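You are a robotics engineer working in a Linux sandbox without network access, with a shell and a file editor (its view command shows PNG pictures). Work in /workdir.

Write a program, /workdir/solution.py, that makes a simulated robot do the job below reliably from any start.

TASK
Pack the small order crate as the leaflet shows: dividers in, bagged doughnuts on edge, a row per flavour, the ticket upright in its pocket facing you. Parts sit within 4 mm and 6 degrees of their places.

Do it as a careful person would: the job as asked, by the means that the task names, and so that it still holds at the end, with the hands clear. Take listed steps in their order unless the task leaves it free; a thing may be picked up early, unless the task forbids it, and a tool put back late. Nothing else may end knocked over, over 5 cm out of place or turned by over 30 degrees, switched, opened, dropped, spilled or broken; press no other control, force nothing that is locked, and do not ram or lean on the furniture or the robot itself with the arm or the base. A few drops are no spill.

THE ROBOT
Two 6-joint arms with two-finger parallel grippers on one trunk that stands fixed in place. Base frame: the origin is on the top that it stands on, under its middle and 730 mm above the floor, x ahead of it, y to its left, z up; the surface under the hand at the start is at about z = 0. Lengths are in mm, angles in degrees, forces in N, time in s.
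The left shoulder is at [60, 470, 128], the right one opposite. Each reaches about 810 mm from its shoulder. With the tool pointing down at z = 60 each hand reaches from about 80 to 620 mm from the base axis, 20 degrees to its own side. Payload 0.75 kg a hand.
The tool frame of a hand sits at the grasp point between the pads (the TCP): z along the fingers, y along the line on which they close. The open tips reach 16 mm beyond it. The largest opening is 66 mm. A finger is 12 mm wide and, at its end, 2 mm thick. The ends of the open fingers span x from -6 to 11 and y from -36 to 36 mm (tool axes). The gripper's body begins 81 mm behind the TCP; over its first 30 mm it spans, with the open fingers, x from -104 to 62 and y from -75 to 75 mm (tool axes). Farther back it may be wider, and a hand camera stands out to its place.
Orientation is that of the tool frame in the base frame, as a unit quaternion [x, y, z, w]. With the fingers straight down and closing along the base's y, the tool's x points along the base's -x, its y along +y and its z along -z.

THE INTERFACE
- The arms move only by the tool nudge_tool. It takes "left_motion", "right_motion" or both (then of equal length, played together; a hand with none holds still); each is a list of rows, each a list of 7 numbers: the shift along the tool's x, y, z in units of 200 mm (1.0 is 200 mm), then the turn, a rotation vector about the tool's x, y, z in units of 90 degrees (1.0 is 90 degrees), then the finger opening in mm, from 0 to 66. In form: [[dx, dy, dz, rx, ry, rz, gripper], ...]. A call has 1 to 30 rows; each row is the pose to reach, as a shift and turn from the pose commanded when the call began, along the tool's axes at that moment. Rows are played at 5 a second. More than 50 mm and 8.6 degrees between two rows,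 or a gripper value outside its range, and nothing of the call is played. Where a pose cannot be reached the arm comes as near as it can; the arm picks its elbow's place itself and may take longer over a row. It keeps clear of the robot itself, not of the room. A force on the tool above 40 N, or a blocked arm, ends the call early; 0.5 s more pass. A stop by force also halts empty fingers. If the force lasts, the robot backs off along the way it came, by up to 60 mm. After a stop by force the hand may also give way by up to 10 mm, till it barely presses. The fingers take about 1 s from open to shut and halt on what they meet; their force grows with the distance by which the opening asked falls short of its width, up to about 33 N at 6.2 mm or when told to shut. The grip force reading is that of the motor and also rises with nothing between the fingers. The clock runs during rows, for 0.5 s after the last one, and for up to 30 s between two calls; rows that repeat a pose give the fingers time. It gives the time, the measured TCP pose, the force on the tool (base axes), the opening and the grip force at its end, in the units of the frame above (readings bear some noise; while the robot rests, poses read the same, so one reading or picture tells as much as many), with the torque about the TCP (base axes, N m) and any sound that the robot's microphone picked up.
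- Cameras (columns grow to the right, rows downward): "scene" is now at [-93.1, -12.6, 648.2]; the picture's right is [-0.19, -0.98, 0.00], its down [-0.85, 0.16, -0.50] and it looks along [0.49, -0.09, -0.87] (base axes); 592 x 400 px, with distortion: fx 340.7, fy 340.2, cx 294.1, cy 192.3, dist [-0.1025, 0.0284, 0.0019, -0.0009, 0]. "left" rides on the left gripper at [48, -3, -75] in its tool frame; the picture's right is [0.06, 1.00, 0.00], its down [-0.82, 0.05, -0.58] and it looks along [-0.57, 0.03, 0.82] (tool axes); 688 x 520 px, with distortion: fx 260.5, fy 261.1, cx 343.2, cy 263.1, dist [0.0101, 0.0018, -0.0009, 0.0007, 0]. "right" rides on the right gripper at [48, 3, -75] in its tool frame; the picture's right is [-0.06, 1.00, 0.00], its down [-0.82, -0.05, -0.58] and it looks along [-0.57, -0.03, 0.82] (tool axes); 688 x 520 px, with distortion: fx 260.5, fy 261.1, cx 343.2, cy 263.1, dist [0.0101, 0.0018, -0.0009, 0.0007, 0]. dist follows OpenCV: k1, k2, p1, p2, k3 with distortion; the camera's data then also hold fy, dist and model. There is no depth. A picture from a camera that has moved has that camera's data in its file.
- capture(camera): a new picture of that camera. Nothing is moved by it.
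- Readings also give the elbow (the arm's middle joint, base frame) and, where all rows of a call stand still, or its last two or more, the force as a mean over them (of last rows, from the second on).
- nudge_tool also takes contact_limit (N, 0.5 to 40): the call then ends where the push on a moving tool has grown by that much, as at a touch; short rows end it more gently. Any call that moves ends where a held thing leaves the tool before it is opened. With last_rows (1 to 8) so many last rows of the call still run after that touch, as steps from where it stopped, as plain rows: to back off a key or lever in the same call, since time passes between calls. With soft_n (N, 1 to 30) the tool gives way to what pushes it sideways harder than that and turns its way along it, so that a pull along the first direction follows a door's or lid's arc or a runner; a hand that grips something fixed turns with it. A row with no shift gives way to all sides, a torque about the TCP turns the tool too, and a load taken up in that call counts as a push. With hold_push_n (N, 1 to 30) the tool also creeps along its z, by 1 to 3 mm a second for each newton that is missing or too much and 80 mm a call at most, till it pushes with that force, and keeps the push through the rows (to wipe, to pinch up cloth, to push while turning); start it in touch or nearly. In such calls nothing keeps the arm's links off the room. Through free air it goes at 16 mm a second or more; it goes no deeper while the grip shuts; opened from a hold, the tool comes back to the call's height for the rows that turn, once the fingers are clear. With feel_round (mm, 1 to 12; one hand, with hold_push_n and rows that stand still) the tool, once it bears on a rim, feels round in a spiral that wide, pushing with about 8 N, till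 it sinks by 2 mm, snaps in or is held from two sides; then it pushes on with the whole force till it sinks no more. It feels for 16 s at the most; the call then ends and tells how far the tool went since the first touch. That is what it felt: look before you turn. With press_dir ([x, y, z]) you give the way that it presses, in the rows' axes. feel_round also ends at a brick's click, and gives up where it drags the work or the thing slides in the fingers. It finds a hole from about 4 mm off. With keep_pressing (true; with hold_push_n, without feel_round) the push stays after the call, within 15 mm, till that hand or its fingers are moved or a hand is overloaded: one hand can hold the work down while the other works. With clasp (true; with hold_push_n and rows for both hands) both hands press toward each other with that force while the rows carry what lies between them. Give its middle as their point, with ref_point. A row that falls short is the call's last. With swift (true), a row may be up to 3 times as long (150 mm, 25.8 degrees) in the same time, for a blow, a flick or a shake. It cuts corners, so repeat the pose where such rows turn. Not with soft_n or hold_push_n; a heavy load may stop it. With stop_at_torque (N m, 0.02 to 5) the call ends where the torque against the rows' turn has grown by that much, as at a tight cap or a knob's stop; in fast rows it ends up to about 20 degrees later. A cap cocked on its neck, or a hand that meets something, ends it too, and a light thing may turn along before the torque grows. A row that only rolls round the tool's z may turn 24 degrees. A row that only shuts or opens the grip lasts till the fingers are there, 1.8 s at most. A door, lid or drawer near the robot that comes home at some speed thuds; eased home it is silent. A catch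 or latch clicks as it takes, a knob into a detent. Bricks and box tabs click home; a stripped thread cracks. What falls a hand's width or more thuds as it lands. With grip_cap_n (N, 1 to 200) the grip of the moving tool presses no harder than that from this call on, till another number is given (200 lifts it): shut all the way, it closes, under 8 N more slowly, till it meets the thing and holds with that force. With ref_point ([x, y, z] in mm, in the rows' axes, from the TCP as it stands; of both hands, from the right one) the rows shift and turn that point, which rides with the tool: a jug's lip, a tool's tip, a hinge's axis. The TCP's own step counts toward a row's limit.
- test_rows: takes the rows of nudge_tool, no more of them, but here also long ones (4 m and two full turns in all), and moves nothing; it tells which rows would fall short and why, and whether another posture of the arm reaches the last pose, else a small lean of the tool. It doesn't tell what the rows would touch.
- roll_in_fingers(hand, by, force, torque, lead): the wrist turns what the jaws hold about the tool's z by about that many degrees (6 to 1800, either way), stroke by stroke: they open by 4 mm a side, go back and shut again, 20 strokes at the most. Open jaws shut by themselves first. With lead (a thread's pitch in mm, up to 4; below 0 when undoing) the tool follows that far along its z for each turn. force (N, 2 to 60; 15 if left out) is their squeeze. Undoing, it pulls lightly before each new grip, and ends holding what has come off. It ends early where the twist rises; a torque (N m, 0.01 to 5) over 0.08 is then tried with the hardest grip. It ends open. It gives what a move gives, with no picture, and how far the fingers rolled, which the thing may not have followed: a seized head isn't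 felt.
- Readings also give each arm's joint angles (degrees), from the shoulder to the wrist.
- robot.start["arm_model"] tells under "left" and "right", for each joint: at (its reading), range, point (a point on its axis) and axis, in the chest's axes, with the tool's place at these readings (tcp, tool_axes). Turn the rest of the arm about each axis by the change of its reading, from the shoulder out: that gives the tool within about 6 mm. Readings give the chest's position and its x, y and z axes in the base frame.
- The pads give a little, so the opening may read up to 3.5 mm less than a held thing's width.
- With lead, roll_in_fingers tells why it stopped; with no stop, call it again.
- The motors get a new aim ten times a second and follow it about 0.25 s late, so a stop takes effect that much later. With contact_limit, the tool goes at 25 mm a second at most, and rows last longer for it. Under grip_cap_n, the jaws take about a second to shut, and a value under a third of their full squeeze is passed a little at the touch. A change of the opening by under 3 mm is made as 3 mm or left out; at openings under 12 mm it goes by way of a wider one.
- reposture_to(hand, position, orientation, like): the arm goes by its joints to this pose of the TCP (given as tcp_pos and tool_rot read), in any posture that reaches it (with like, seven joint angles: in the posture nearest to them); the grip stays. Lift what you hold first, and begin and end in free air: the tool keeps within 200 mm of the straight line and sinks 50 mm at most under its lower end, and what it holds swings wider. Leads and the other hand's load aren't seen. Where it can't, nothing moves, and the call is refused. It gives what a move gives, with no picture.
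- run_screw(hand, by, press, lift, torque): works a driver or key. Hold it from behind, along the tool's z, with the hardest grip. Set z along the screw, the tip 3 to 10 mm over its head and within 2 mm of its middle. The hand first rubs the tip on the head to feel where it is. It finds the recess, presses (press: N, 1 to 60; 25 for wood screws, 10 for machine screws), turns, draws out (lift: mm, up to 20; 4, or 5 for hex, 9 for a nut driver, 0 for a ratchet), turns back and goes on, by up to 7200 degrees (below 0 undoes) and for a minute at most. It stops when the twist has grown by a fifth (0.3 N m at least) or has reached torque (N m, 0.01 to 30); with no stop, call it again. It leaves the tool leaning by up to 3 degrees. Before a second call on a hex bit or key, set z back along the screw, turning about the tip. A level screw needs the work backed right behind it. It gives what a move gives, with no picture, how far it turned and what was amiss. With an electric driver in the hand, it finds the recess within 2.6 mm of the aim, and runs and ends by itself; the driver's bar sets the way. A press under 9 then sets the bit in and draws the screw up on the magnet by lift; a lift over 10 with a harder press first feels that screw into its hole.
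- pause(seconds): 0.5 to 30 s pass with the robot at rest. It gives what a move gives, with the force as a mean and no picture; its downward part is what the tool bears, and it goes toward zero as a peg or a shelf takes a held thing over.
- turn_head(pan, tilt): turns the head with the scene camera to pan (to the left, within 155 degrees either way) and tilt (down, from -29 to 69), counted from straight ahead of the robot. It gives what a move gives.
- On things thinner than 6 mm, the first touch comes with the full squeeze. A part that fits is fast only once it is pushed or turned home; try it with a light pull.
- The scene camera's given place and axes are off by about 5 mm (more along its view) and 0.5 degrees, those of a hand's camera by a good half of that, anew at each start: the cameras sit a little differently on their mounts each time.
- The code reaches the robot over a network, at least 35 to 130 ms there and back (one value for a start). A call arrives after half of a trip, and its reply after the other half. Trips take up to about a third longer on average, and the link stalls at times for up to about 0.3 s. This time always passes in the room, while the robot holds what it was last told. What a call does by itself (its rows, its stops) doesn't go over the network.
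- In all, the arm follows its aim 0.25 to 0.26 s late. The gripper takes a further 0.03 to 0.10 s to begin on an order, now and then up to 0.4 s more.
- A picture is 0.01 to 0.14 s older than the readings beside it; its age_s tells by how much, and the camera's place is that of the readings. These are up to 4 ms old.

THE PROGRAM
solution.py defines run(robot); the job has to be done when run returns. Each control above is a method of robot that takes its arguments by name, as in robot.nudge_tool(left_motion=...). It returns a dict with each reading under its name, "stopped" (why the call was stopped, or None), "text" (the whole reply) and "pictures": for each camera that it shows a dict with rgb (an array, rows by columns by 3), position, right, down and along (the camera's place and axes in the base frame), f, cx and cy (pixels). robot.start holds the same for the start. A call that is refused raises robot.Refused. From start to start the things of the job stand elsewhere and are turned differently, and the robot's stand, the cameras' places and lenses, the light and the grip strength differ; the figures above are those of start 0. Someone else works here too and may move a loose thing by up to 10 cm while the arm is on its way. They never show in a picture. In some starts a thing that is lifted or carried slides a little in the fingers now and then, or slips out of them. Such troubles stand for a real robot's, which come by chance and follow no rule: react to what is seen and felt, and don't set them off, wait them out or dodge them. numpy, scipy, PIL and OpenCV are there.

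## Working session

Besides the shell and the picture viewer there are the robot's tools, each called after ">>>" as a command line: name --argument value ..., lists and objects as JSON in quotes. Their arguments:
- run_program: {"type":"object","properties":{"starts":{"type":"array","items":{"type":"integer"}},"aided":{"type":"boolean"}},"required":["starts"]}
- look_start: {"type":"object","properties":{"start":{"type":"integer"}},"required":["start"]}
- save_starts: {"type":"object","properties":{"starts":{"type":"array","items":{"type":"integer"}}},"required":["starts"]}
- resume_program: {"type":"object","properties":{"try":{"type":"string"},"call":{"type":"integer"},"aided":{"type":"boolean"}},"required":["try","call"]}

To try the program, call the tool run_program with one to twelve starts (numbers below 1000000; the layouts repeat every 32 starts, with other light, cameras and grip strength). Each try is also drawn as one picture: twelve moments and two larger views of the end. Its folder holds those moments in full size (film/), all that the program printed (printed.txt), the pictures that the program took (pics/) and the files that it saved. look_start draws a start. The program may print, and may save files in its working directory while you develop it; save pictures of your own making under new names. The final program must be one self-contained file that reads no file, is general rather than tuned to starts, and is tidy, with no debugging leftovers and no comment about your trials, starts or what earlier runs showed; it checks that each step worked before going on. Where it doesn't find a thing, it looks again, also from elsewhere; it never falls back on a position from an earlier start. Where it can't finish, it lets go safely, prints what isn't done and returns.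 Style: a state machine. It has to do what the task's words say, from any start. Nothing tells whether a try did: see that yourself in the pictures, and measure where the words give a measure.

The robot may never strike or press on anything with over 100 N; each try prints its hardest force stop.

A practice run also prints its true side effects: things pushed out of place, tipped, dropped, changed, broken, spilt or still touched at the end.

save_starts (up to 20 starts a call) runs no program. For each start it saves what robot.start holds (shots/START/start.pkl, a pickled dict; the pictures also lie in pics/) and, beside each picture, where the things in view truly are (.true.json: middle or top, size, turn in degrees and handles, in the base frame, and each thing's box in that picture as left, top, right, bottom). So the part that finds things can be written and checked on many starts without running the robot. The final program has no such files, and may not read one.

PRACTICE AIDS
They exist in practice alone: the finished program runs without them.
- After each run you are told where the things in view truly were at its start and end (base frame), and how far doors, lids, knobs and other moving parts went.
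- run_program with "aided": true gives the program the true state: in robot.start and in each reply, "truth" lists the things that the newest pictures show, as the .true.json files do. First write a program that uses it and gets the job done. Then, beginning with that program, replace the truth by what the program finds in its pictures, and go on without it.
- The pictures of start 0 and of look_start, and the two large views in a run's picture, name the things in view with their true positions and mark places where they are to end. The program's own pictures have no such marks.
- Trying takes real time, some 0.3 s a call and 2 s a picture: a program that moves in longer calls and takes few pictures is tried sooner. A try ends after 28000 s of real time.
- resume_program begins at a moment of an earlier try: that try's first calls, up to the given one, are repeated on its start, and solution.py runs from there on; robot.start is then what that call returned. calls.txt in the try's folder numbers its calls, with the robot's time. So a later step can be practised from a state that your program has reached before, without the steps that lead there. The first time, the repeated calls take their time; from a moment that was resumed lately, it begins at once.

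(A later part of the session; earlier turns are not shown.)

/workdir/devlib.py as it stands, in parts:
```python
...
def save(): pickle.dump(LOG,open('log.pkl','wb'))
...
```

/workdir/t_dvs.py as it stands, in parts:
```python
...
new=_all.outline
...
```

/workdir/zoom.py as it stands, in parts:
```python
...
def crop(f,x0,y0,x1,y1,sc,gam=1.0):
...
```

```bash
cd /workdir && cat parts/p6_plan.py
```

```text
# ---------------------------------------------------------------------------- the room

TALLEST, LOW = 280, 10


def cells_of(points):
    return np.clip(np.round((points[..., :2] - GRID[0, 0, :2]) / CELL).astype(int), 0, np.array(GRID.shape[:2]) - 1)


def footprint(body, pose):
    return filled(GRID.shape[:2], cells_of(apply(pose, body))[:, ::-1])


def column(x, y, radius, height):
    """A body and its pose."""
    ring = radius * np.array([(np.cos(angle), np.sin(angle), 0) for angle in np.arange(0, 360, 30) * RAD])
    return np.r_[ring, ring + Z * height], shift(x, y)


ROBOT_FEET = [column(0, 0, 58, 15), column(0, 0, 30, 700),
              *(column(x, y, *size) for x, y, _ in SHOULDERS.values() for size in ((115, 25), (80, 175)))]


def clutter_of(views, bodies):
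    """How high anything but these bodies can stand on each cell, going by its outline in the views.

    Only cells that were seen bare get 0. Wide things are taken to lean back, as leaflets do, and
    walls to stand just beyond the table, except behind the robot.
    """
    heights = np.full(GRID.shape[:2], TALLEST)
    for view in views:
        known = view["table"] > 0.5
        if view.camera == "scene":
            known |= grown(grown(view["robot"], -9), 9) > 0
            for corners in (apply(inv(view.pose) @ pose, body) for body, pose in bodies + ROBOT_FEET):
                if corners[:, 2].min() > 30:
                    known |= grown(filled(known.shape, view.pixels(corners)), 5) > 0
        view.maps["known"] = grown(known, -2).astype(np.float32)
        for height in range(0, TALLEST, LOW):
            unsure = heights > height
            clear = view.sample("known" if height else "table", view.project(GRID[unsure] + Z * height)) > 0.5
            heights[unsure] = np.where(clear, height, heights[unsure])
    rows, columns = np.nonzero(grown(grown(heights == 0, -3), 3))
    table, room = np.zeros((2, *heights.shape), bool)
    table[rows.min() + 3:rows.max() - 2, columns.min() + 3:columns.max() - 2] = True
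    room[:rows.max() + 5, max(columns.min() - 4, 0):columns.max() + 5] = True
    taken = grown(grown((heights > LOW) & table, -1), 1) > 0
    rank = np.arange(len(heights))[:, None]
    depth = (rank - np.maximum.accumulate(rank * ~taken, 0)) * CELL
    limit = np.where(grown(grown(taken, -10), 14), 30 + 1.5 * depth, 130) * taken
    bridged = cv2.morphologyEx(np.minimum(heights, np.maximum(limit, LOW)).astype(np.float32), cv2.MORPH_CLOSE, np.ones((1, 55)))
    return np.where(room, bridged * grown(grown(heights > 0, -1), 1), 1000)


def thinned(clutter, views, bodies):
    """The clutter without what these views rule out; the walls stay."""
    return np.where(clutter > TALLEST, clutter, np.minimum(clutter, clutter_of(views, bodies)))


class Room:
    """Tells how far balls, given as rows of x, y, z and radius, are from everything that stands about."""

    def __init__(self, clutter, bodies):
        heights = clutter.copy()
        for body, pose in bodies + ROBOT_FEET:
            heights = np.maximum(heights, footprint(body, pose) * apply(pose, body)[:, 2].max())
        self.heights = np.ceil(heights / LOW) * LOW
        self.levels = np.unique(self.heights)
        self.distances = np.stack([signed_distance(self.heights >= level) for level in self.levels], -1)
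        bare = GRID[self.heights == 0][:, :2]
        self.table = bare.min(0), bare.max(0)

    def inland(self, points):
        """How far points are from the table's edge."""
        return np.minimum(points[..., :2] - self.table[0], self.table[1] - points[..., :2]).min(-1)

    def clearance(self, balls):
        aside, above = self.distances[tuple(cells_of(balls).T)], balls[:, 2:3] - self.levels
        return (off_edge(aside, above).min(1) - balls[:, 3]).min()


def off_edge(aside, above):
    """The distance from a block, given how far a point is beside it and above it."""
    return np.where((aside > 0) & (above > 0), np.hypot(aside, above), np.maximum(aside, above))


def signed_distance(mask):
    outside, inside = (cv2.distanceTransform(part.astype(np.uint8), cv2.DIST_L2, 5) for part in (~mask, mask))
    return np.clip(np.where(mask, 0.5 - inside, outside - 0.5), -400, 400) * CELL


def finger_balls(opening):
    return np.array([(PINCH[0], side * (opening / 2 + radius), z, radius) for side in (-1, 1) for z, radius in ((13, 2), (0, 4.5), (-15, 8), (-30, 11))])


GRIPPER_BALLS = np.array([*((x, y, -98, 19) for x in (-13, 16) for y in (-56, -20, 20, 56)),
                          (-85, 0, -102, 22), (-50, 0, -115, 22), (45, 0, -92, 18),
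                          *((0, side * y, z, radius) for side in (-1, 1) for y, z, radius in ((48, -68, 16), (40, -42, 11))),
                          (0, 0, -145, 36), (0, 0, -200, 38)], float)
UPPER_ARM_BALLS = np.array([(0, 0, 150, 32), (0, -38, 300, 38), (0, 38, 300, 38)], float)


def balls_at(pose, balls):
    return np.c_[apply(pose, balls[:, :3]), balls[:, 3]]


def balls_of(side, joints, load):
    """The arm as balls; `load` holds more of them, in the tool's axes."""
    shoulder, elbow, wrist, tool = links(side, joints)
    forearm = np.c_[np.linspace(elbow[:3, 3], wrist[:3, 3], 6)[:-1], np.full(5, 32)]
    return np.r_[balls_at(shoulder, UPPER_ARM_BALLS), forearm, balls_at(tool, np.r_[GRIPPER_BALLS, load])]


def off_upper_arm(side, joints, load):
    """How far a load is from the arm that carries it, with room for it to swing."""
    shoulder, *_, tool = links(side, joints)
    balls = balls_at(inv(shoulder) @ tool, load)
    return (off_edge(norm(balls[:, :2], axis=1) - 70, balls[:, 2] - 340) - balls[:, 3]).min()


def off_foot(side, balls):
    """How far balls are from the space round an arm's foot into which the robot lets no part of the gripper."""
    return (off_edge(norm(balls[:, :2] - SHOULDERS[side][:2], axis=1) - 115, balls[:, 2] - 80) - balls[:, 3]).min()


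# ---------------------------------------------------------------------------- the job's parts and their places

PINCH = np.array([5.0, 0, 13])      # where the pads press, in the tool's axes
TIPS = np.array([7.6, 0, 16.5])     # between the ends of the fingers
FACE = turn(0, -90) @ shift(z=DOUGHNUT[-1, 1])
SCOOP_ROLL = 20
SAME, HALF_TURN = np.eye(4), turn(2, 180)
CARRYING_HEIGHT = 103.0             # of a carried part's foot
DROOP = {"crate": 30, "divider": 40}    # how far the long parts may swing down in the fingers
SLACK = 3.0                         # how far a packed part may seem to be from its place
POCKET_FAR = -90                    # the crate's yaw when its pocket is on the far side
OPENINGS = {"scoop": 66, "drag": 20}
NO_LOAD = np.zeros((0, 4))
ON_RIM = [shift(5 * end, 0, 33) @ turn(1, -23 * end) for end in (-1, 1)]    # a divider in its seat, with one end on the crate's rim

# A hold is a pose of the tool in a part's axes; a `square` one is exact enough for packing. `state` is the state that
# takes it, `held` the tool's pose once it has, and `rest` the way in which the part then stands when it is put down.
Hold = namedtuple("Hold", "tool square cost state held rest")
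Kind = namedtuple("Kind", "name body pieces loose_look packed_look held_shape holds turns width opening force")


class Place:
    """Where a part belongs, in the crate's axes, the height at which it enters, and how far aside it shows best."""

    def __init__(self, name, kind, pose, mouth, aside=SAME):
        self.name, self.kind, self.pose, self.mouth, self.aside = name, kind, pose, mouth, aside


def holds_at(pinch, leans, tilts=(0,), turns=(SAME, HALF_TURN), spins=(SAME,)):
    holds = []
    for side, spin, tilt, lean in product(turns, spins, tilts, leans):
        tool = side @ shift(*pinch) @ spin @ turn(0, tilt) @ turn(1, -lean) @ DOWN @ frame(-PINCH)
        holds.append(Hold(tool, tilt == 0, (lean / 35) ** 2 * (1 if lean > 0 else 2) + (tilt / 15) ** 2, "grasp", tool, SAME))
    return holds


def fallen_holds():
    """Holds on a doughnut that lies anyhow; each quarter turn that it still lacks when put down adds to the cost.

    The fingers cannot span one that lies flat or nearly so. It is scooped, best across its narrow
    edges: one fingertip starts over its far half, the other low in front of it.
    """
    holds = []
    for angle in (0, 90, -90, 180):
        ways = holds_at((0, 0, 14), range(-45, 46, 15), (0, -12, 12))
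        for tipped, side, spin in product((0, 15, 30), (SAME, HALF_TURN), (SAME, HALF_TURN)):
            tips = side @ FACE @ shift(0, 14 - tipped / 8, 7) @ turn(0, SCOOP_ROLL + tipped) @ shift(y=-33) @ DOWN @ spin
            ways.append(Hold(tips @ frame(-TIPS), False, 3 + 6 * (abs(angle) == 90), "scoop", side @ DOWN @ spin @ shift(x=-TIPS[0]), SAME))
        rest = turn(1, angle)
        holds += [Hold(rest.T @ way.tool, False, way.cost + abs(angle) / 15, way.state, rest.T @ way.held, rest) for way in ways]
    return holds


def drag_holds():
    """The fingertips over a face of a doughnut, or over an edge, from which it is likely to topple."""
    sides = [(side @ FACE, 3) for side in (SAME, HALF_TURN)] + [(turn(1, angle) @ shift(z=DOUGHNUT[-1, 2]), 18) for angle in (0, 90, -90, 180)]
    holds = []
    for (side, cost), spin, lean in product(sides, range(0, 360, 45), (0, 20, 35, 48)):
        tool = side @ shift(z=7) @ turn(2, spin) @ turn(1, -lean) @ DOWN @ frame(-TIPS)
        holds.append(Hold(tool, False, cost + lean / 25, "drag", tool, SAME))
    return holds


def far_side(hold):
    """Which way along the tool's y a scoop goes."""
    return -np.sign(hold.tool[1, 1] * hold.tool[1, 2])


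def stroke_of(part, hold):
    """The way that a scoop goes; a doughnut that is already tipped needs less of it."""
    tipped = np.arcsin(abs(hold.tool[1, 1])) / RAD - SCOOP_ROLL
    return (32 - tipped / 2) * far_side(hold) * unit((part.pose @ hold.tool)[:3, 1] * (1, 1, 0))


def scooped(hold, width):
    """The tool's pose in a scooped doughnut, which is the more askew the wider the fingers stay."""
    askew = np.interp(width, (41, 55, 58, 64), (0, 35, 35, 47)) * far_side(hold)
    return hold.held @ turn(0, askew) @ shift(z=12 * (abs(askew) < 8))


DOUGHNUT_HOLDS = holds_at((0, 0, 18), (0, 10, 20, 30, -12, -24), (0, -10, 10, -20, 20))
FALLEN_HOLDS, DRAG_HOLDS = fallen_holds(), drag_holds()
CRATE_HOLDS = [*holds_at((0, -95, 45), (0, 15, -15), turns=(SAME,), spins=(SAME, HALF_TURN)),
               *(hold._replace(cost=hold.cost + 3) for hold in holds_at((123.5, 0, 45), (0, 15, -15), spins=(turn(2, 90), turn(2, -90))))]
KINDS = {kind.name: kind for kind in (
    Kind("crate", box(125, 100, 0, 73), CRATE_PIECES, None, None, None, CRATE_HOLDS, (SAME,), 3, 22, 200),
    Kind("divider", DIVIDER, [DIVIDER], LOOKS["divider"], LOOKS["divider"], held_card_shape(DIVIDER, "blue"),
         holds_at((-47, 0, 16), (0, 10, 20, 30)), (SAME, HALF_TURN), 4, 22, 200),
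    Kind("ticket", TICKET, [TICKET], LOOKS["ticket in block"], LOOKS["ticket"], held_card_shape(TICKET, "paper"),
         holds_at((-8, 0, 12), range(0, 60, 5)), (SAME,), 2, 22, 200),
    *(Kind(name, DOUGHNUT, DOUGHNUT_PIECES, LOOKS[name], LOOKS[name], LOOKS[name].shape,
           DOUGHNUT_HOLDS, (SAME, HALF_TURN), 41, 56, 4) for name in FLAVOURS))}

# The leaflet's steps in order, each with its places in the crate's axes.
STEPS = [[Place(f"the {name} divider", KINDS["divider"], standing(x, 0, 41.3, 90), 69, shift(x=x / 2))
          for name, x in (("left", -SLOT_X), ("right", SLOT_X))],
         *([Place(f"the {name} {flavour} doughnut", KINDS[flavour], standing(x, y, 39.3, 0), 79)
            for name, y in (("near", -57), ("middle", 0), ("far", 57))] for flavour, x in zip(FLAVOURS, (-83, 0, 83))),
         [Place("the ticket", KINDS["ticket"], standing(0, 99, 79, 0), 73, shift(y=16))]]
PLACES = [place for step in STEPS for place in step]


class Part:
    """A thing that is yet to be put in its place."""

    def __init__(self, kind, pose):
        self.kind, self.pose = kind, pose

    @property
    def fallen(self):
        return self.kind.name in FLAVOURS and self.pose[2, 2] < 0.999

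    @property
    def foot(self):
        """The height of a doughnut's lowest point."""
        return apply(self.pose, 1.07 * BUN)[:, 2].min()


def places_of(kind):
    return [place for place in PLACES if place.kind is kind]


def load_of(kind, tool):
    """A part as balls in the tool's axes, where `tool` is the tool's pose in the part's."""
    low, high = kind.body.min(0), kind.body.max(0)
    radius = (high[2] - low[2]) / 2
    spans = [np.linspace(-half, half, int(half / radius) + 1 + (half > 0)) for half in np.maximum(high[:2] - 0.9 * radius, 0)]
    centres = apply(inv(tool), list(product(*spans, [low[2] + radius])))
    return np.c_[centres, np.full(len(centres), radius)]


def on_rim(sights):
    """The pose in its seat of a divider that rests on the rim with one end, or None; from above, only its ends tell."""
    weight, fits = inv(spread(2, 3, 2, 1, 1, 3)), []
    for seed in (SAME, *ON_RIM):
        rough = track(sights, divider_shape, seed, seed, weight, (7, 5, 3, 2, 2))
        fits.append(track(sights, KINDS["divider"].held_shape, rough.pose, seed, weight, (5, 3, 2, 2)))
    best = max(fits, key=lambda f: f.score)
    return best.pose if best is not fits[0] and best.share > 0.2 else None


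def misfit(sights, kind, guess):
    """The pose of a packed part in its seat, from several sights of the seat; the ticket may have jammed aslant."""
    doubt, seeds = on_table(8, 12), [guess @ turn(2, angle) for angle in (0, -6, 6)]
    if kind.name == "ticket":
        doubt, seeds = spread(8, 4, 6, 2, 20, 4), seeds + [turn(1, angle) @ shift(z=min(abs(angle) / 2, 12)) for angle in range(-64, 65, 4)]
    return max((track(sights, kind.packed_look.shape, seed, SAME, inv(doubt), (7, 5, 3, 2, 2)) for seed in seeds), key=lambda f: f.score).pose


def off_seat(kind, miss):
    """Whether a part that misses its place by so much must be seated anew; a card is in its slots or well beside them."""
    if kind.name in FLAVOURS:
        return norm(miss[:2]) > SLACK or abs(miss[5]) > 4.2
    return abs(miss[1]) + abs(miss[5]) * RAD * kind.body[-1, 0] > 6 or miss[2] > SLACK or abs(miss[4]) > 5


def aslant(kind, angle):
    """A part tipped along its length, with the middle of its foot over the same spot and its lower end as high as before."""
    half_length, _, half_height = kind.body[-1]
    return shift(z=half_length * np.sin(abs(angle) * RAD) - half_height) @ turn(1, angle) @ shift(z=half_height)


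def rise_of(kind, pose):
    """How far a part must go up to be carried over the others."""
    return max(CARRYING_HEIGHT - pose[2, 3] - kind.body[:, 2].min() + DROOP.get(kind.name, 0), 45)


# ---------------------------------------------------------------------------- planning

# `goal` is where the part is put; without a `place`, that is a stop on the table.
Plan = namedtuple("Plan", "cost side part hold goal place")
NO_PLAN = Plan(np.inf, None, None, None, None, None)
RELAY_COST, HOPELESS = 3.0, 40.0
HOME = np.array([0.0, -20, 95, 0, 75, 0])


def cheapest(plans):
    return min(plans, key=lambda plan: plan.cost, default=NO_PLAN)


class Planner:
    """Weighs the ways to move a part by how near they come to things and to the joints' ends.

    `failures` lists the arm, the tool's pose and the added cost for each taking up or putting down that has failed.
    """

    def __init__(self, calibration, room, failures):
        self.calibration, self.room, self.failures = calibration, room, failures

    def strain(self, side, joints, load=NO_LOAD):
        slack = np.minimum(joints - JOINT_LOW, JOINT_HIGH - joints)
        if slack.min() < 0:
            return np.inf
        clearance = self.room.clearance(balls_of(side, joints + self.calibration.part(side, Calibration.ZEROS), load))
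        if len(load):
            clearance = min(clearance, off_upper_arm(side, joints, load))
        return 2 * (ramp(slack, 14, 0) ** 2).sum() + (max(15 - clearance, 0) / 7) ** 2

    def strain_at(self, side, tool, load=NO_LOAD):
        return self.strain(side, self.calibration.joints(side, tool), load)

    def above(self, side, tool, rise, load=NO_LOAD):
        """The cost and the pose of the tool that much higher, tipped along the arm if that is easier."""
        high, best = shift(z=rise) @ tool, (np.inf, None)
        across = unit(np.cross(high[:3, 3] - SHOULDERS[side], Z))
        for tip in (0, 10, -10, 20, -20, 30):
            if best[0] > (tip / 20) ** 2:
                tipped = high @ moved(np.r_[0, 0, 0, tip * across @ high[:3, :3]])
                best = min(best, ((tip / 20) ** 2 + self.strain_at(side, tipped, load), tipped), key=lambda pair: pair[0])
        return best

    def on_table(self, side, kind, pose, grip):
        """The cost of taking a part up, or putting it down, outside the crate."""
        tool = pose @ grip
        cost = 0
        for height in (0, 50):
            cost = max(cost, self.strain_at(side, shift(z=height) @ tool))
            if cost > HOPELESS:
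                return np.inf
        return cost + self.distrust(side, tool) + self.above(side, tool, rise_of(kind, pose), load_of(kind, grip))[0]

    def in_crate(self, side, kind, pose, hold):
        tool = pose @ hold.tool
        cost = self.strain_at(side, shift(z=rise_of(kind, pose)) @ tool, load_of(kind, hold.tool))
        return cost if cost > HOPELESS else cost + self.strain_at(side, tool)

    def squeeze(self, tool, opening, floor):
        """The cost of what stands so far above a floor that it is in the fingers' way, or between them."""
        fingers = balls_at(tool, finger_balls(opening))
        span = np.linspace(fingers[0], fingers[len(fingers) // 2], 20) * (1, 1, 1, 0)
        fingers[:, 2], span[:, 2] = np.maximum(fingers[:, 2], floor + 16), np.maximum(span[:, 2], floor + 45)
        return (max(3 - self.room.clearance(fingers), 0) / 2) ** 2 + 25 * (self.room.clearance(span) < 0)

    def distrust(self, side, tool):
        return sum(cost for other, failed, cost in self.failures if other == side and (abs(tool - failed) < (0.14, 0.14, 0.14, 15)).all())

    def taking(self, side, part, hold):
        """A plan with no goal yet.

        A scoop needs room ahead, and close to the arm's foot it does not press well. A drag may upset what lies below.
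        """
        tool = part.pose @ hold.tool
        cost = hold.cost
        if part.fallen or hold.state == "drag":
            steepness = tilt_of(-tool[:3, 2])
            cost += 15 * (hold.state == "drag" and part.foot > 50)
            cost += (steepness / 40) ** 2 + self.squeeze(tool, OPENINGS.get(hold.state, 46), part.foot) if steepness < 55 else np.inf
        if hold.state == "scoop" and cost < HOPELESS:
            roll, stroke = np.arcsin(far_side(hold) * tool[2, 1]) / RAD, stroke_of(part, hold)
            ahead = part.pose[:3, 3] + 38 * unit(stroke) + 25 * Z
            cost += ((roll - SCOOP_ROLL) / 9) ** 2 + 3 * ramp(self.room.clearance(np.r_[ahead, 28][None]), 0, -25)
            cost += 8 * ramp(gap(part.pose, frame(SHOULDERS[side])), 230, 160) + 20 * ramp(self.room.inland(ahead), 45, 0)
            cost += self.on_table(side, part.kind, frame(stroke) @ part.pose, hold.tool) / 2 if cost < HOPELESS else 0
        if gap(tool, frame(SHOULDERS[side])) < 220 and cost < HOPELESS:
            read = tool_at(side, self.calibration.joints(side, tool))
            gripper = np.r_[GRIPPER_BALLS, finger_balls(OPENINGS.get(hold.state, part.kind.opening))]
            cost += HOPELESS * ramp(off_foot(side, balls_at(read, gripper)), 1, -12) ** 2
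        return Plan(cost + self.on_table(side, part.kind, part.pose, hold.tool) if cost < HOPELESS else np.inf, side, part, hold, None, None)

    def takings(self, part, holds):
        plans = (self.taking(side, part, hold) for side, hold in product(SIDES, holds))
        return [plan for plan in plans if plan.cost < HOPELESS]

    def square_takings(self, part):
        return self.takings(part, [hold for hold in part.kind.holds if hold.square])

    def packing(self, takings, place, crate):
        """The best of these takings carried on into a place."""
        goals = [crate @ place.pose @ side for side in place.kind.turns]
        return cheapest(plan._replace(cost=plan.cost + self.in_crate(plan.side, place.kind, goal, plan.hold), goal=goal, place=place)
                        for plan in takings for goal in goals)

    def setting_down(self, plan, pose):
        return cheapest(plan._replace(cost=plan.cost + self.on_table(plan.side, plan.part.kind, goal, plan.hold.held), goal=goal)
                        for goal in (pose @ side @ plan.hold.rest for side in plan.part.kind.turns))

    def onward(self, side, stop, place, crate):
        """The best next move of an arm with a doughnut at a stop."""
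        if stop.fallen:
            return cheapest(self.taking(side, stop, hold) for hold in FALLEN_HOLDS if hold.state == "grasp")
        return self.packing([way for way in self.square_takings(stop) if way.side == side], place, crate)

    def relay(self, takings, place, crate):
        """The best of these takings carried on to where an arm can take the part to its place."""
        firsts = [plan for side in SIDES for plan in sorted((plan for plan in takings if plan.side == side), key=lambda plan: plan.cost)[:2]]
        space = signed_distance(self.room.heights > 0)[::6, ::6].ravel()
        spots, plans = GRID[::6, ::6].reshape(-1, 3), []
        for first, second in product(firsts, SIDES):
            stretch = sum(((norm((spots - SHOULDERS[side])[:, :2], axis=1) - 380) / 150) ** 4 for side in (first.side, second))
            carried = norm(spots - first.part.pose[:3, 3], axis=1) / (1000 if first.hold.state == "grasp" else 200)
            risk = ramp(space, 90, 50) + 2 * ramp(self.room.inland(spots), 200, 50) + carried
            rank = np.where(space > 50, stretch + 3 * risk, np.inf)
            for k, yaw in product(np.argsort(rank)[:4], (0, 45, 90, 135)):
                plan = self.setting_down(first, standing(*spots[k, :2], 36, yaw)) if rank[k] < np.inf else NO_PLAN
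                if plan.cost + risk[k] < cheapest(plans).cost:
                    plans.append(plan._replace(cost=plan.cost + risk[k] + self.onward(second, Part(place.kind, plan.goal), place, crate).cost))
        return cheapest(plans)

    def clearing(self, part, crate):
        """The best way to put a standing doughnut somewhere else."""
        return self.relay(self.takings(part, DOUGHNUT_HOLDS), places_of(part.kind)[0], crate)

    def next_move(self, parts, places, crate):
        """The easiest move of the best pairing of parts and places."""
        takings = [self.square_takings(part) for part in parts]
        plans = [[self.packing(ways, place, crate) for place in places] for ways in takings]
        costs = np.array([[min(plan.cost, HOPELESS, 2 * RELAY_COST + cheapest(ways).cost) for plan in row]
                          for ways, row in zip(takings, plans)])
        i, j = min(zip(*linear_sum_assignment(costs)), key=lambda pair: plans[pair[0]][pair[1]].cost)
        if plans[i][j].cost > RELAY_COST and places[j].kind.name in FLAVOURS:
            relay = self.relay(self.takings(parts[i], DOUGHNUT_HOLDS), places[j], crate)
            if relay.cost + RELAY_COST < plans[i][j].cost:
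                return relay
        return plans[i][j]

    def dragging(self, part, lifts):
        """The best way to slide a doughnut to where it can be taken, or else into easier reach, if that beats these takings."""
        on_top = [hold for hold in DRAG_HOLDS if part.pose[2, :3] @ apply(hold.tool, TIPS) > 22]
        first, bound = cheapest(self.takings(part, on_top)), cheapest(lifts).cost
        space = signed_distance(self.room.heights > part.foot + LOW + 2)
        rim = apply(part.pose, list(product(np.linspace(-33, 33, 5), (-16, 16), np.linspace(-33, 33, 5))))
        least = np.clip(space[tuple(cells_of(rim).T)].min() - 2, 0, 4)
        holds = [hold for hold in (FALLEN_HOLDS if part.fallen else DOUGHNUT_HOLDS) if (part.pose @ hold.tool)[2, 2] < -0.9]
        plans = []
        for angle in range(0, 360 * (first.cost < min(bound, HOPELESS)), 30):
            for length in range(20, 150, 20):
                step = turn(2, angle) @ shift(x=length) @ turn(2, -angle)
                goal = step @ part.pose
                off_table = self.room.inland(goal[:3, 3]) < min(60, self.room.inland(part.pose[:3, 3]))
                if off_table or space[tuple(cells_of(apply(step, rim)).T)].min() < least:
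                    break
                stretch = abs(gap(goal, frame(SHOULDERS[first.side])) - 380)
                onward = min(cheapest(self.takings(Part(part.kind, goal), holds)).cost, 18 + stretch / 25)
                cost = first.cost + length / 60 + self.on_table(first.side, part.kind, goal, first.hold.tool) + onward
                plans.append(first._replace(cost=cost, goal=goal))
        return cheapest(plan for plan in plans if plan.cost < bound)

    def righting(self, part, crate):
        """The best next move toward standing a fallen doughnut up."""
        lifts = self.takings(part, FALLEN_HOLDS)
        drag = self.dragging(part, lifts)
        return drag if drag.side else self.relay(lifts, places_of(part.kind)[0], crate)

    def freeing(self, part):
        """The best way to get a standing doughnut out of a corner."""
        return self.dragging(part, self.takings(part, DOUGHNUT_HOLDS))

    def swinging(self, plan):
        """The plan with the cost of the way between its ends, on which the wrist may have to roll the long way round."""
        if plan.cost > HOPELESS:
            return plan
        side, kind, grip = plan.side, plan.part.kind, plan.hold.tool
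        load = load_of(kind, grip)
        start, end = (self.calibration.joints(side, self.above(side, pose @ grip, rise_of(kind, pose), load)[1]) for pose in (plan.part.pose, plan.goal))
        return plan._replace(cost=plan.cost + ((end - start)[5] / 170) ** 4 + min(self.strains(side, [start, end], load).max(), 15))

    def turning(self, crate, parts):
        """The best way to put the crate, with its pocket on the far side, on a bare spot to which the cards can be carried."""
        hidden = footprint(crate.kind.body, crate.pose) | footprint(crate.kind.body, shift(x=35) @ crate.pose)
        bare = self.room.heights <= LOW * grown(hidden, 3)
        spots = {}
        for yaw in (POCKET_FAR, POCKET_FAR - 7, POCKET_FAR + 7):
            outline_cells = footprint(crate.kind.body, standing(*GRID[30, 30], yaw))[:61, :61].astype(np.uint8)
            space = cv2.erode(signed_distance(~bare), outline_cells)[::2, ::2]
            rank = 7 * ramp(space, 25, 0) ** 2 + (norm(GRID[::2, ::2] - (250, -40, 0), axis=-1) / 150) ** 2 + abs(yaw - POCKET_FAR) / 10
            spots.update({(*spot, yaw): cost for spot, cost in zip(GRID[::2, ::2][rank < 7], rank[rank < 7])})
        takings, plans = self.square_takings(crate), {}
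        cards = {place: [way for part in parts if part.kind is place.kind for way in self.square_takings(part)] for place in STEPS[0] + STEPS[-1]}
        for spot in sorted(spots, key=spots.get):
            if len(plans) < 25 and all(norm(np.subtract(spot, other)) > 25 for other in plans):
                plan = cheapest(self.swinging(self.setting_down(way, standing(*spot))) for way in takings)
                onward = sum(min(self.packing(ways, place, standing(*spot)).cost, 25) for place, ways in cards.items() if ways)
                plans[spot] = plan._replace(cost=plan.cost + onward + spots[spot])
        return cheapest(plans.values())

    def strains(self, side, postures, load=NO_LOAD):
        """The strains on the way through these postures."""
        stages = [np.linspace(a, b, int(abs(b - a).max() / 5) + 2)[1:] for a, b in zip(postures, postures[1:])]
        return np.array([self.strain(side, joints, load) for joints in np.concatenate(stages)])

    def cut_off(self, side, joints):
        """Whether the arm would meet something on its way to a posture."""
        strains = self.strains(side, [HOME, *self.route(side, HOME, joints)])
        return strains.max() > strains[-1] + 5

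    def easiest(self, side, choices):
        """Of pairs of a cost and a pose of the tool, the posture that is cheapest and has a clear way to it."""
        best = (np.inf, HOME)
        for cost, tool in sorted(choices, key=lambda pair: pair[0]):
            joints = self.calibration.joints(side, tool)
            if cost < best[0] and cost + self.strain(side, joints) < best[0]:
                best = min(best, (cost + self.strains(side, [HOME, joints]).max(), joints), key=lambda pair: pair[0])
        return best[1]

    def route(self, side, start, end, load=NO_LOAD):
        """The postures through which to go from one to another."""
        def detours(joints):
            lifted = self.calibration.joints(side, shift(z=60) @ self.calibration.tool(side, joints))
            tucked = [np.array([joints[0], *middle, joints[5]]) for middle in ((-10, 90, 0, 100), (12, 68, 0, 100))]
            return [[], [lifted], [tucked[0]], [tucked[1]], [lifted, tucked[0]], [np.r_[0, joints[1:]]], [HOME]]

        def cost(postures):
            return (0.02 + self.strains(side, [start, *postures], load)[:-1]).sum()

        best = (cost([end]), [end])
        for first, last in product(detours(start), detours(end)):
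            if best[0] > 1 + 0.004 * abs(end - start).max():
                best = min(best, (cost(first + last[::-1] + [end]), first + last[::-1] + [end]), key=lambda pair: pair[0])
        return best[1]
```

```bash
cd /workdir && cmp solution.py solution_065.py && cat > solution.py <<'EOF'
def run(robot):
    s = robot.start
    for k in ("right_tcp_pos", "right_tool_rot", "right_ft_force", "right_ft_torque", "right_grip_width", "right_joint angles"):
        print(k, s.get(k))
    robot.turn_head(pan=-40, tilt=62)
    robot.capture(camera="scene")
    robot.capture(camera="right")
EOF
sed -n '/    def things/,/    def open_places/p;/    def choose_part/,/    def approach/p;/    def recover/,/    def give_up/p' parts/p8_job.py; grep -n "CRATE_PIECES\|^DOUGHNUT_PIECES\|^DIVIDER\|^DOUGHNUT" parts/*.py
```

```text
    def things(self, without=None):
        """The kind and the pose of the crate and of each part, loose or packed."""
        loose = [(part.kind, part.pose) for part in [self.crate] + self.parts if part is not without and part.pose is not None]
        return loose + [(place.kind, self.crate.pose @ place.pose) for place in self.packed]

    def doughnuts(self):
        return [pose for kind, pose in self.things() if kind.name in FLAVOURS]

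    def bodies(self, without=None):
        pieces = [(piece, pose) for kind, pose in self.things(without) for piece in kind.pieces]
        return pieces + [(TRAY, tray) for tray in self.trays] + list(self.holders.values())

    def planner(self, without=None):
        if without is None and self.grip is not None:
            without = self.plan.part
        return Planner(self.calibration, Room(self.clutter, self.bodies(without)), self.failures)

    def open_places(self):
    def choose_part(self, places):
        """A fallen doughnut comes first, unless it is hard to get at."""
        kind, crate = places[0].kind, self.crate.pose
        parts = [part for part in self.parts if part.kind is kind or part.fallen and self.wanted(part.kind.name)]
        if not parts:
            raise Trouble(f"no {kind.name} is in sight")
        plan = cheapest(self.planner(part).righting(part, crate) for part in parts if part.fallen)
        standing_parts = [part for part in parts if not part.fallen]
        if plan.cost > 4 * RELAY_COST and standing_parts:
            move = self.planner().next_move(standing_parts, places, crate)
            if move.cost > 6 * RELAY_COST and kind.name in FLAVOURS:
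                move = cheapest([move, *(self.planner(part).freeing(part) for part in standing_parts)])
            return move if move.cost < max(plan.cost, HOPELESS) else plan
        return plan

    def choose_in_crate(self, part):
        """Deals with a part that is loose in the crate; doughnuts that hem a fallen one in are taken out first."""
        def hems_in(pose):
            return (abs((pose - part.pose)[:3, 3] @ crate[:3, :3]) < (35, 85, 45)).all()

        crate, planner, places = self.crate.pose, self.planner(part), self.free_places(part)
        if not part.fallen:
            return planner.next_move([part], places, crate) if places else planner.clearing(part, crate)
        plans = [planner.righting(part, crate)]
        if plans[0].cost > 5 * RELAY_COST:
            for place in self.packed[:]:
                if place.kind.name in FLAVOURS and hems_in(crate @ place.pose):
                    self.unpack(place, crate @ place.pose)
            plans += [self.planner(other).clearing(other, crate) for other in self.parts if not other.fallen and hems_in(other.pose)]
        return cheapest(plans)

    def choose_for_held(self):
        """Packs what is in the hand if it can; else a doughnut goes to a stop, and anything else back to where it stood."""
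        planner, held = self.planner(), self.plan._replace(cost=0, hold=self.plan.hold._replace(tool=self.grip, held=self.grip))
        plan = cheapest(planner.packing([held], place, self.crate.pose) for place in self.free_places(held.part))
        if plan.cost < HOPELESS and held.hold.square and self.may_retry():
            self.plan = plan._replace(hold=self.plan.hold)
            return "align"
        if self.plan.place or held.part is self.crate:
            self.distrust_hold(4)
            self.plan = self.plan._replace(goal=held.part.pose, place=None)
        if held.part.kind.name in FLAVOURS:
            stop = planner.relay([held], places_of(held.part.kind)[0], self.crate.pose)
            self.plan = self.plan._replace(goal=stop.goal if stop.cost < HOPELESS else self.plan.goal)
        return "set_down"

    def examine(self):
        """Looks closely, from three sides, where a missing doughnut is suspected."""
        near = np.r_[self.suspects.pop(0)[:2], 50]
        self.cleared.append(near)
        side = min(SIDES, key=lambda side: abs(norm((near - SHOULDERS[side])[:2]) - 340))
        self.arms[side].opening = 66
        views = [self.view_of(side, near, 170, tilt, lean, (0, 30, -30)[self.troubles % 3]) for tilt, lean in ((25, 15), (0, -15), (-25, 15))]
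        fits = {flavour: find_fallen(views, flavour, near, self.doughnuts()) for flavour in self.missing()}
        flavour = max(fits, key=lambda name: fits[name].score)
        note(self, "examine", None, (views, flavour, near, self.doughnuts(), fits[flavour]))
        if fits[flavour].score > 0.2:
            self.parts.append(Part(KINDS[flavour], settled(fits[flavour].pose)))
        return "choose"

    def approach(self):
    def recover(self):
        """Frees the working hand from whatever it is among. A card that is lost over its place may have dropped into it."""
        if self.plan.side:
            arm, part, place = self.arm, self.plan.part, self.plan.place
            arm.rest()
            arm.pause(6)    # a light grip is slow to shut on nothing
            traces = [part.pose]
            if self.grip is None:
                self.distrust_hold(4)
            elif not self.holding():
                if place and part.kind.name in CARD_PLAY and gap(arm.tool @ inv(self.grip), self.crate.pose @ place.pose) < 10:
                    return "release"
                self.grip, traces = None, [arm.tool, part.pose]
            elif not place:
                self.failures.append((arm.side, self.plan.goal @ self.grip, 4))
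            if self.grip is None and part in self.parts and part.kind.name in FLAVOURS:
                self.lose_track(*traces)
            if self.grip is None and arm.opening == 0:
                arm.grip(part.kind.opening)
            self.crate_astray = part is self.crate and self.grip is None
            if arm.tool[2, 3] < 150:
                self.withdraw(max(170 - arm.tool[2, 3], 40))
            if self.grip is None:
                self.plan = NO_PLAN
        if self.troubles > PATIENCE:
            return "give_up"
        return "choose" if self.plan.part is self.crate else "survey"

    def give_up(self):
parts/p4_shapes.py:17:CRATE_PIECES = [box(*CRATE[:2], 0, WALL), *(box(*(abs(way) * half + abs(out) * WALL / 2)[:2], 0, CRATE[2]) + out * (far - WALL / 2)
parts/p4_shapes.py:80:DOUGHNUT = box(36, 20.5, -36, 36)
parts/p4_shapes.py:81:DOUGHNUT_PIECES = [box(36, 20.5, -22, 22), box(36, 11, -36, 36)]    # the bag narrows toward its top and its foot
parts/p4_shapes.py:109:DIVIDER, DIVIDER_HOLDER, DIVIDER_PITCH = box(92.5, 2, -38, 38), box(60, 38, -46, -20), 40.0
parts/p5_search.py:76:        return apply(pose, CRATE_PIECES[0])[:, 2].min()
parts/p6_plan.py:206:DOUGHNUT_HOLDS = holds_at((0, 0, 18), (0, 10, 20, 30, -12, -24), (0, -10, 10, -20, 20))
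parts/p6_plan.py:211:    Kind("crate", box(125, 100, 0, 73), CRATE_PIECES, None, None, None, CRATE_HOLDS, (SAME,), 3, 22, 200),
parts/p8_job.py:445:        self.crate_astray = apply(pose, CRATE_PIECES[0])[:, 2].max() > WALL + 6
```

>>> resume_program --try "065_start387" --call 399

```text
start 387: the program ran to its end; ended at 859 s after 3 calls; force stops 2, the hardest at 51 N; side effects: none; picture: runs/066_start387/film.png
truly, at the start (base frame, mm): small order crate middle [212.0, -173.0, 37.0], turned 178.0 degrees; sealed strawberry doughnut middle [117.0, 122.0, 36.0], turned 103.0 degrees; sealed strawberry doughnut middle [196.0, 241.0, 36.0], turned -63.0 degrees; sealed strawberry doughnut middle [462.0, -361.0, 36.0], turned -45.0 degrees; sealed chocolate doughnut middle [271.0, 119.0, 40.0], turned -90.0 degrees; sealed chocolate doughnut middle [504.0, 133.0, 36.0], turned -103.0 degrees; sealed chocolate doughnut middle [141.0, -345.0, 36.0], turned -17.0 degrees; sealed pineapple doughnut middle [129.0, 15.0, 36.0], turned -54.0 degrees; sealed pineapple doughnut middle [419.0, -232.0, 36.0], turned 125.0 degrees; sealed pineapple doughnut middle [328.0, -459.0, 40.0], turned -90.0 degrees; crate divider middle [264.0, -593.0, 46.0], turned -120.0 degrees; crate divider middle [245.0, -628.0, 46.0], turned -120.0 degrees; order ticket middle [328.0, 226.0, 39.0], turned -109.0 degrees; sealed blueberry doughnut middle [385.0, -459.0, 40.0], turned -90.0 degrees; pump barrel middle [448.0, 480.0, 38.0], turned -90.0 degrees; piston middle [448.0, 400.0, 62.0], turned -90.0 degrees
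truly, at the end (base frame, mm): small order crate middle [265.0, -141.0, 37.0], turned -89.0 degrees; sealed strawberry doughnut middle [258.0, -57.0, 40.0], turned 91.0 degrees; sealed strawberry doughnut middle [200.0, -60.0, 40.0], turned -89.0 degrees; sealed strawberry doughnut middle [317.0, -57.0, 40.0], turned -88.0 degrees; sealed chocolate doughnut middle [318.0, -140.0, 40.0], turned 92.0 degrees; sealed chocolate doughnut middle [205.0, -139.0, 40.0], turned -89.0 degrees; sealed chocolate doughnut middle [262.0, -142.0, 40.0], turned 91.0 degrees; sealed pineapple doughnut middle [129.0, 15.0, 36.0], turned -54.0 degrees; sealed pineapple doughnut middle [419.0, -232.0, 36.0], turned 125.0 degrees; sealed pineapple doughnut middle [253.0, -223.0, 32.0], turned 180.0 degrees; crate divider middle [261.0, -100.0, 42.0], turned 91.0 degrees; crate divider middle [262.0, -182.0, 42.0], turned 91.0 degrees; order ticket middle [328.0, 226.0, 39.0], turned -109.0 degrees; ribbed steel tray middle [328.0, -417.0, 8.0], turned -90.0 degrees; pump barrel middle [448.0, 480.0, 38.0], turned -90.0 degrees; sealed blueberry doughnut middle [385.0, -459.0, 40.0], turned -90.0 degrees
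right_tcp_pos [208.9, -246.9, 96.5]
right_tool_rot [0.674, -0.622, 0.188, -0.352]
right_ft_force [0.6, -1.8, 5.8]
right_ft_torque [-0.1, 0.25, 0.09]
right_grip_width 55.1
right_joint angles [86.5, -20.8, 0.0, 151.9, -64.0, 48.7, 36.7]
```

```bash
cd /workdir && cp solution_065.py solution.py && ls runs/066_start387/pics | tail -6 && python - <<'EOF'
import glob
from PIL import Image
fs=sorted(glob.glob('runs/066_start387/pics/*.png'))[-2:]
a=Image.open(fs[0]).convert('RGB');b=Image.open(fs[1]).convert('RGB')
a=a.crop((150,60,470,320)).resize((960,780),Image.LANCZOS)
W=Image.new('RGB',(960+688,780));W.paste(a,(0,0));W.paste(b,(960,0));W.save('pics/a.png')
EOF
```

```text
447_scene.json
447_scene.png
448_right.json
448_right.png
```

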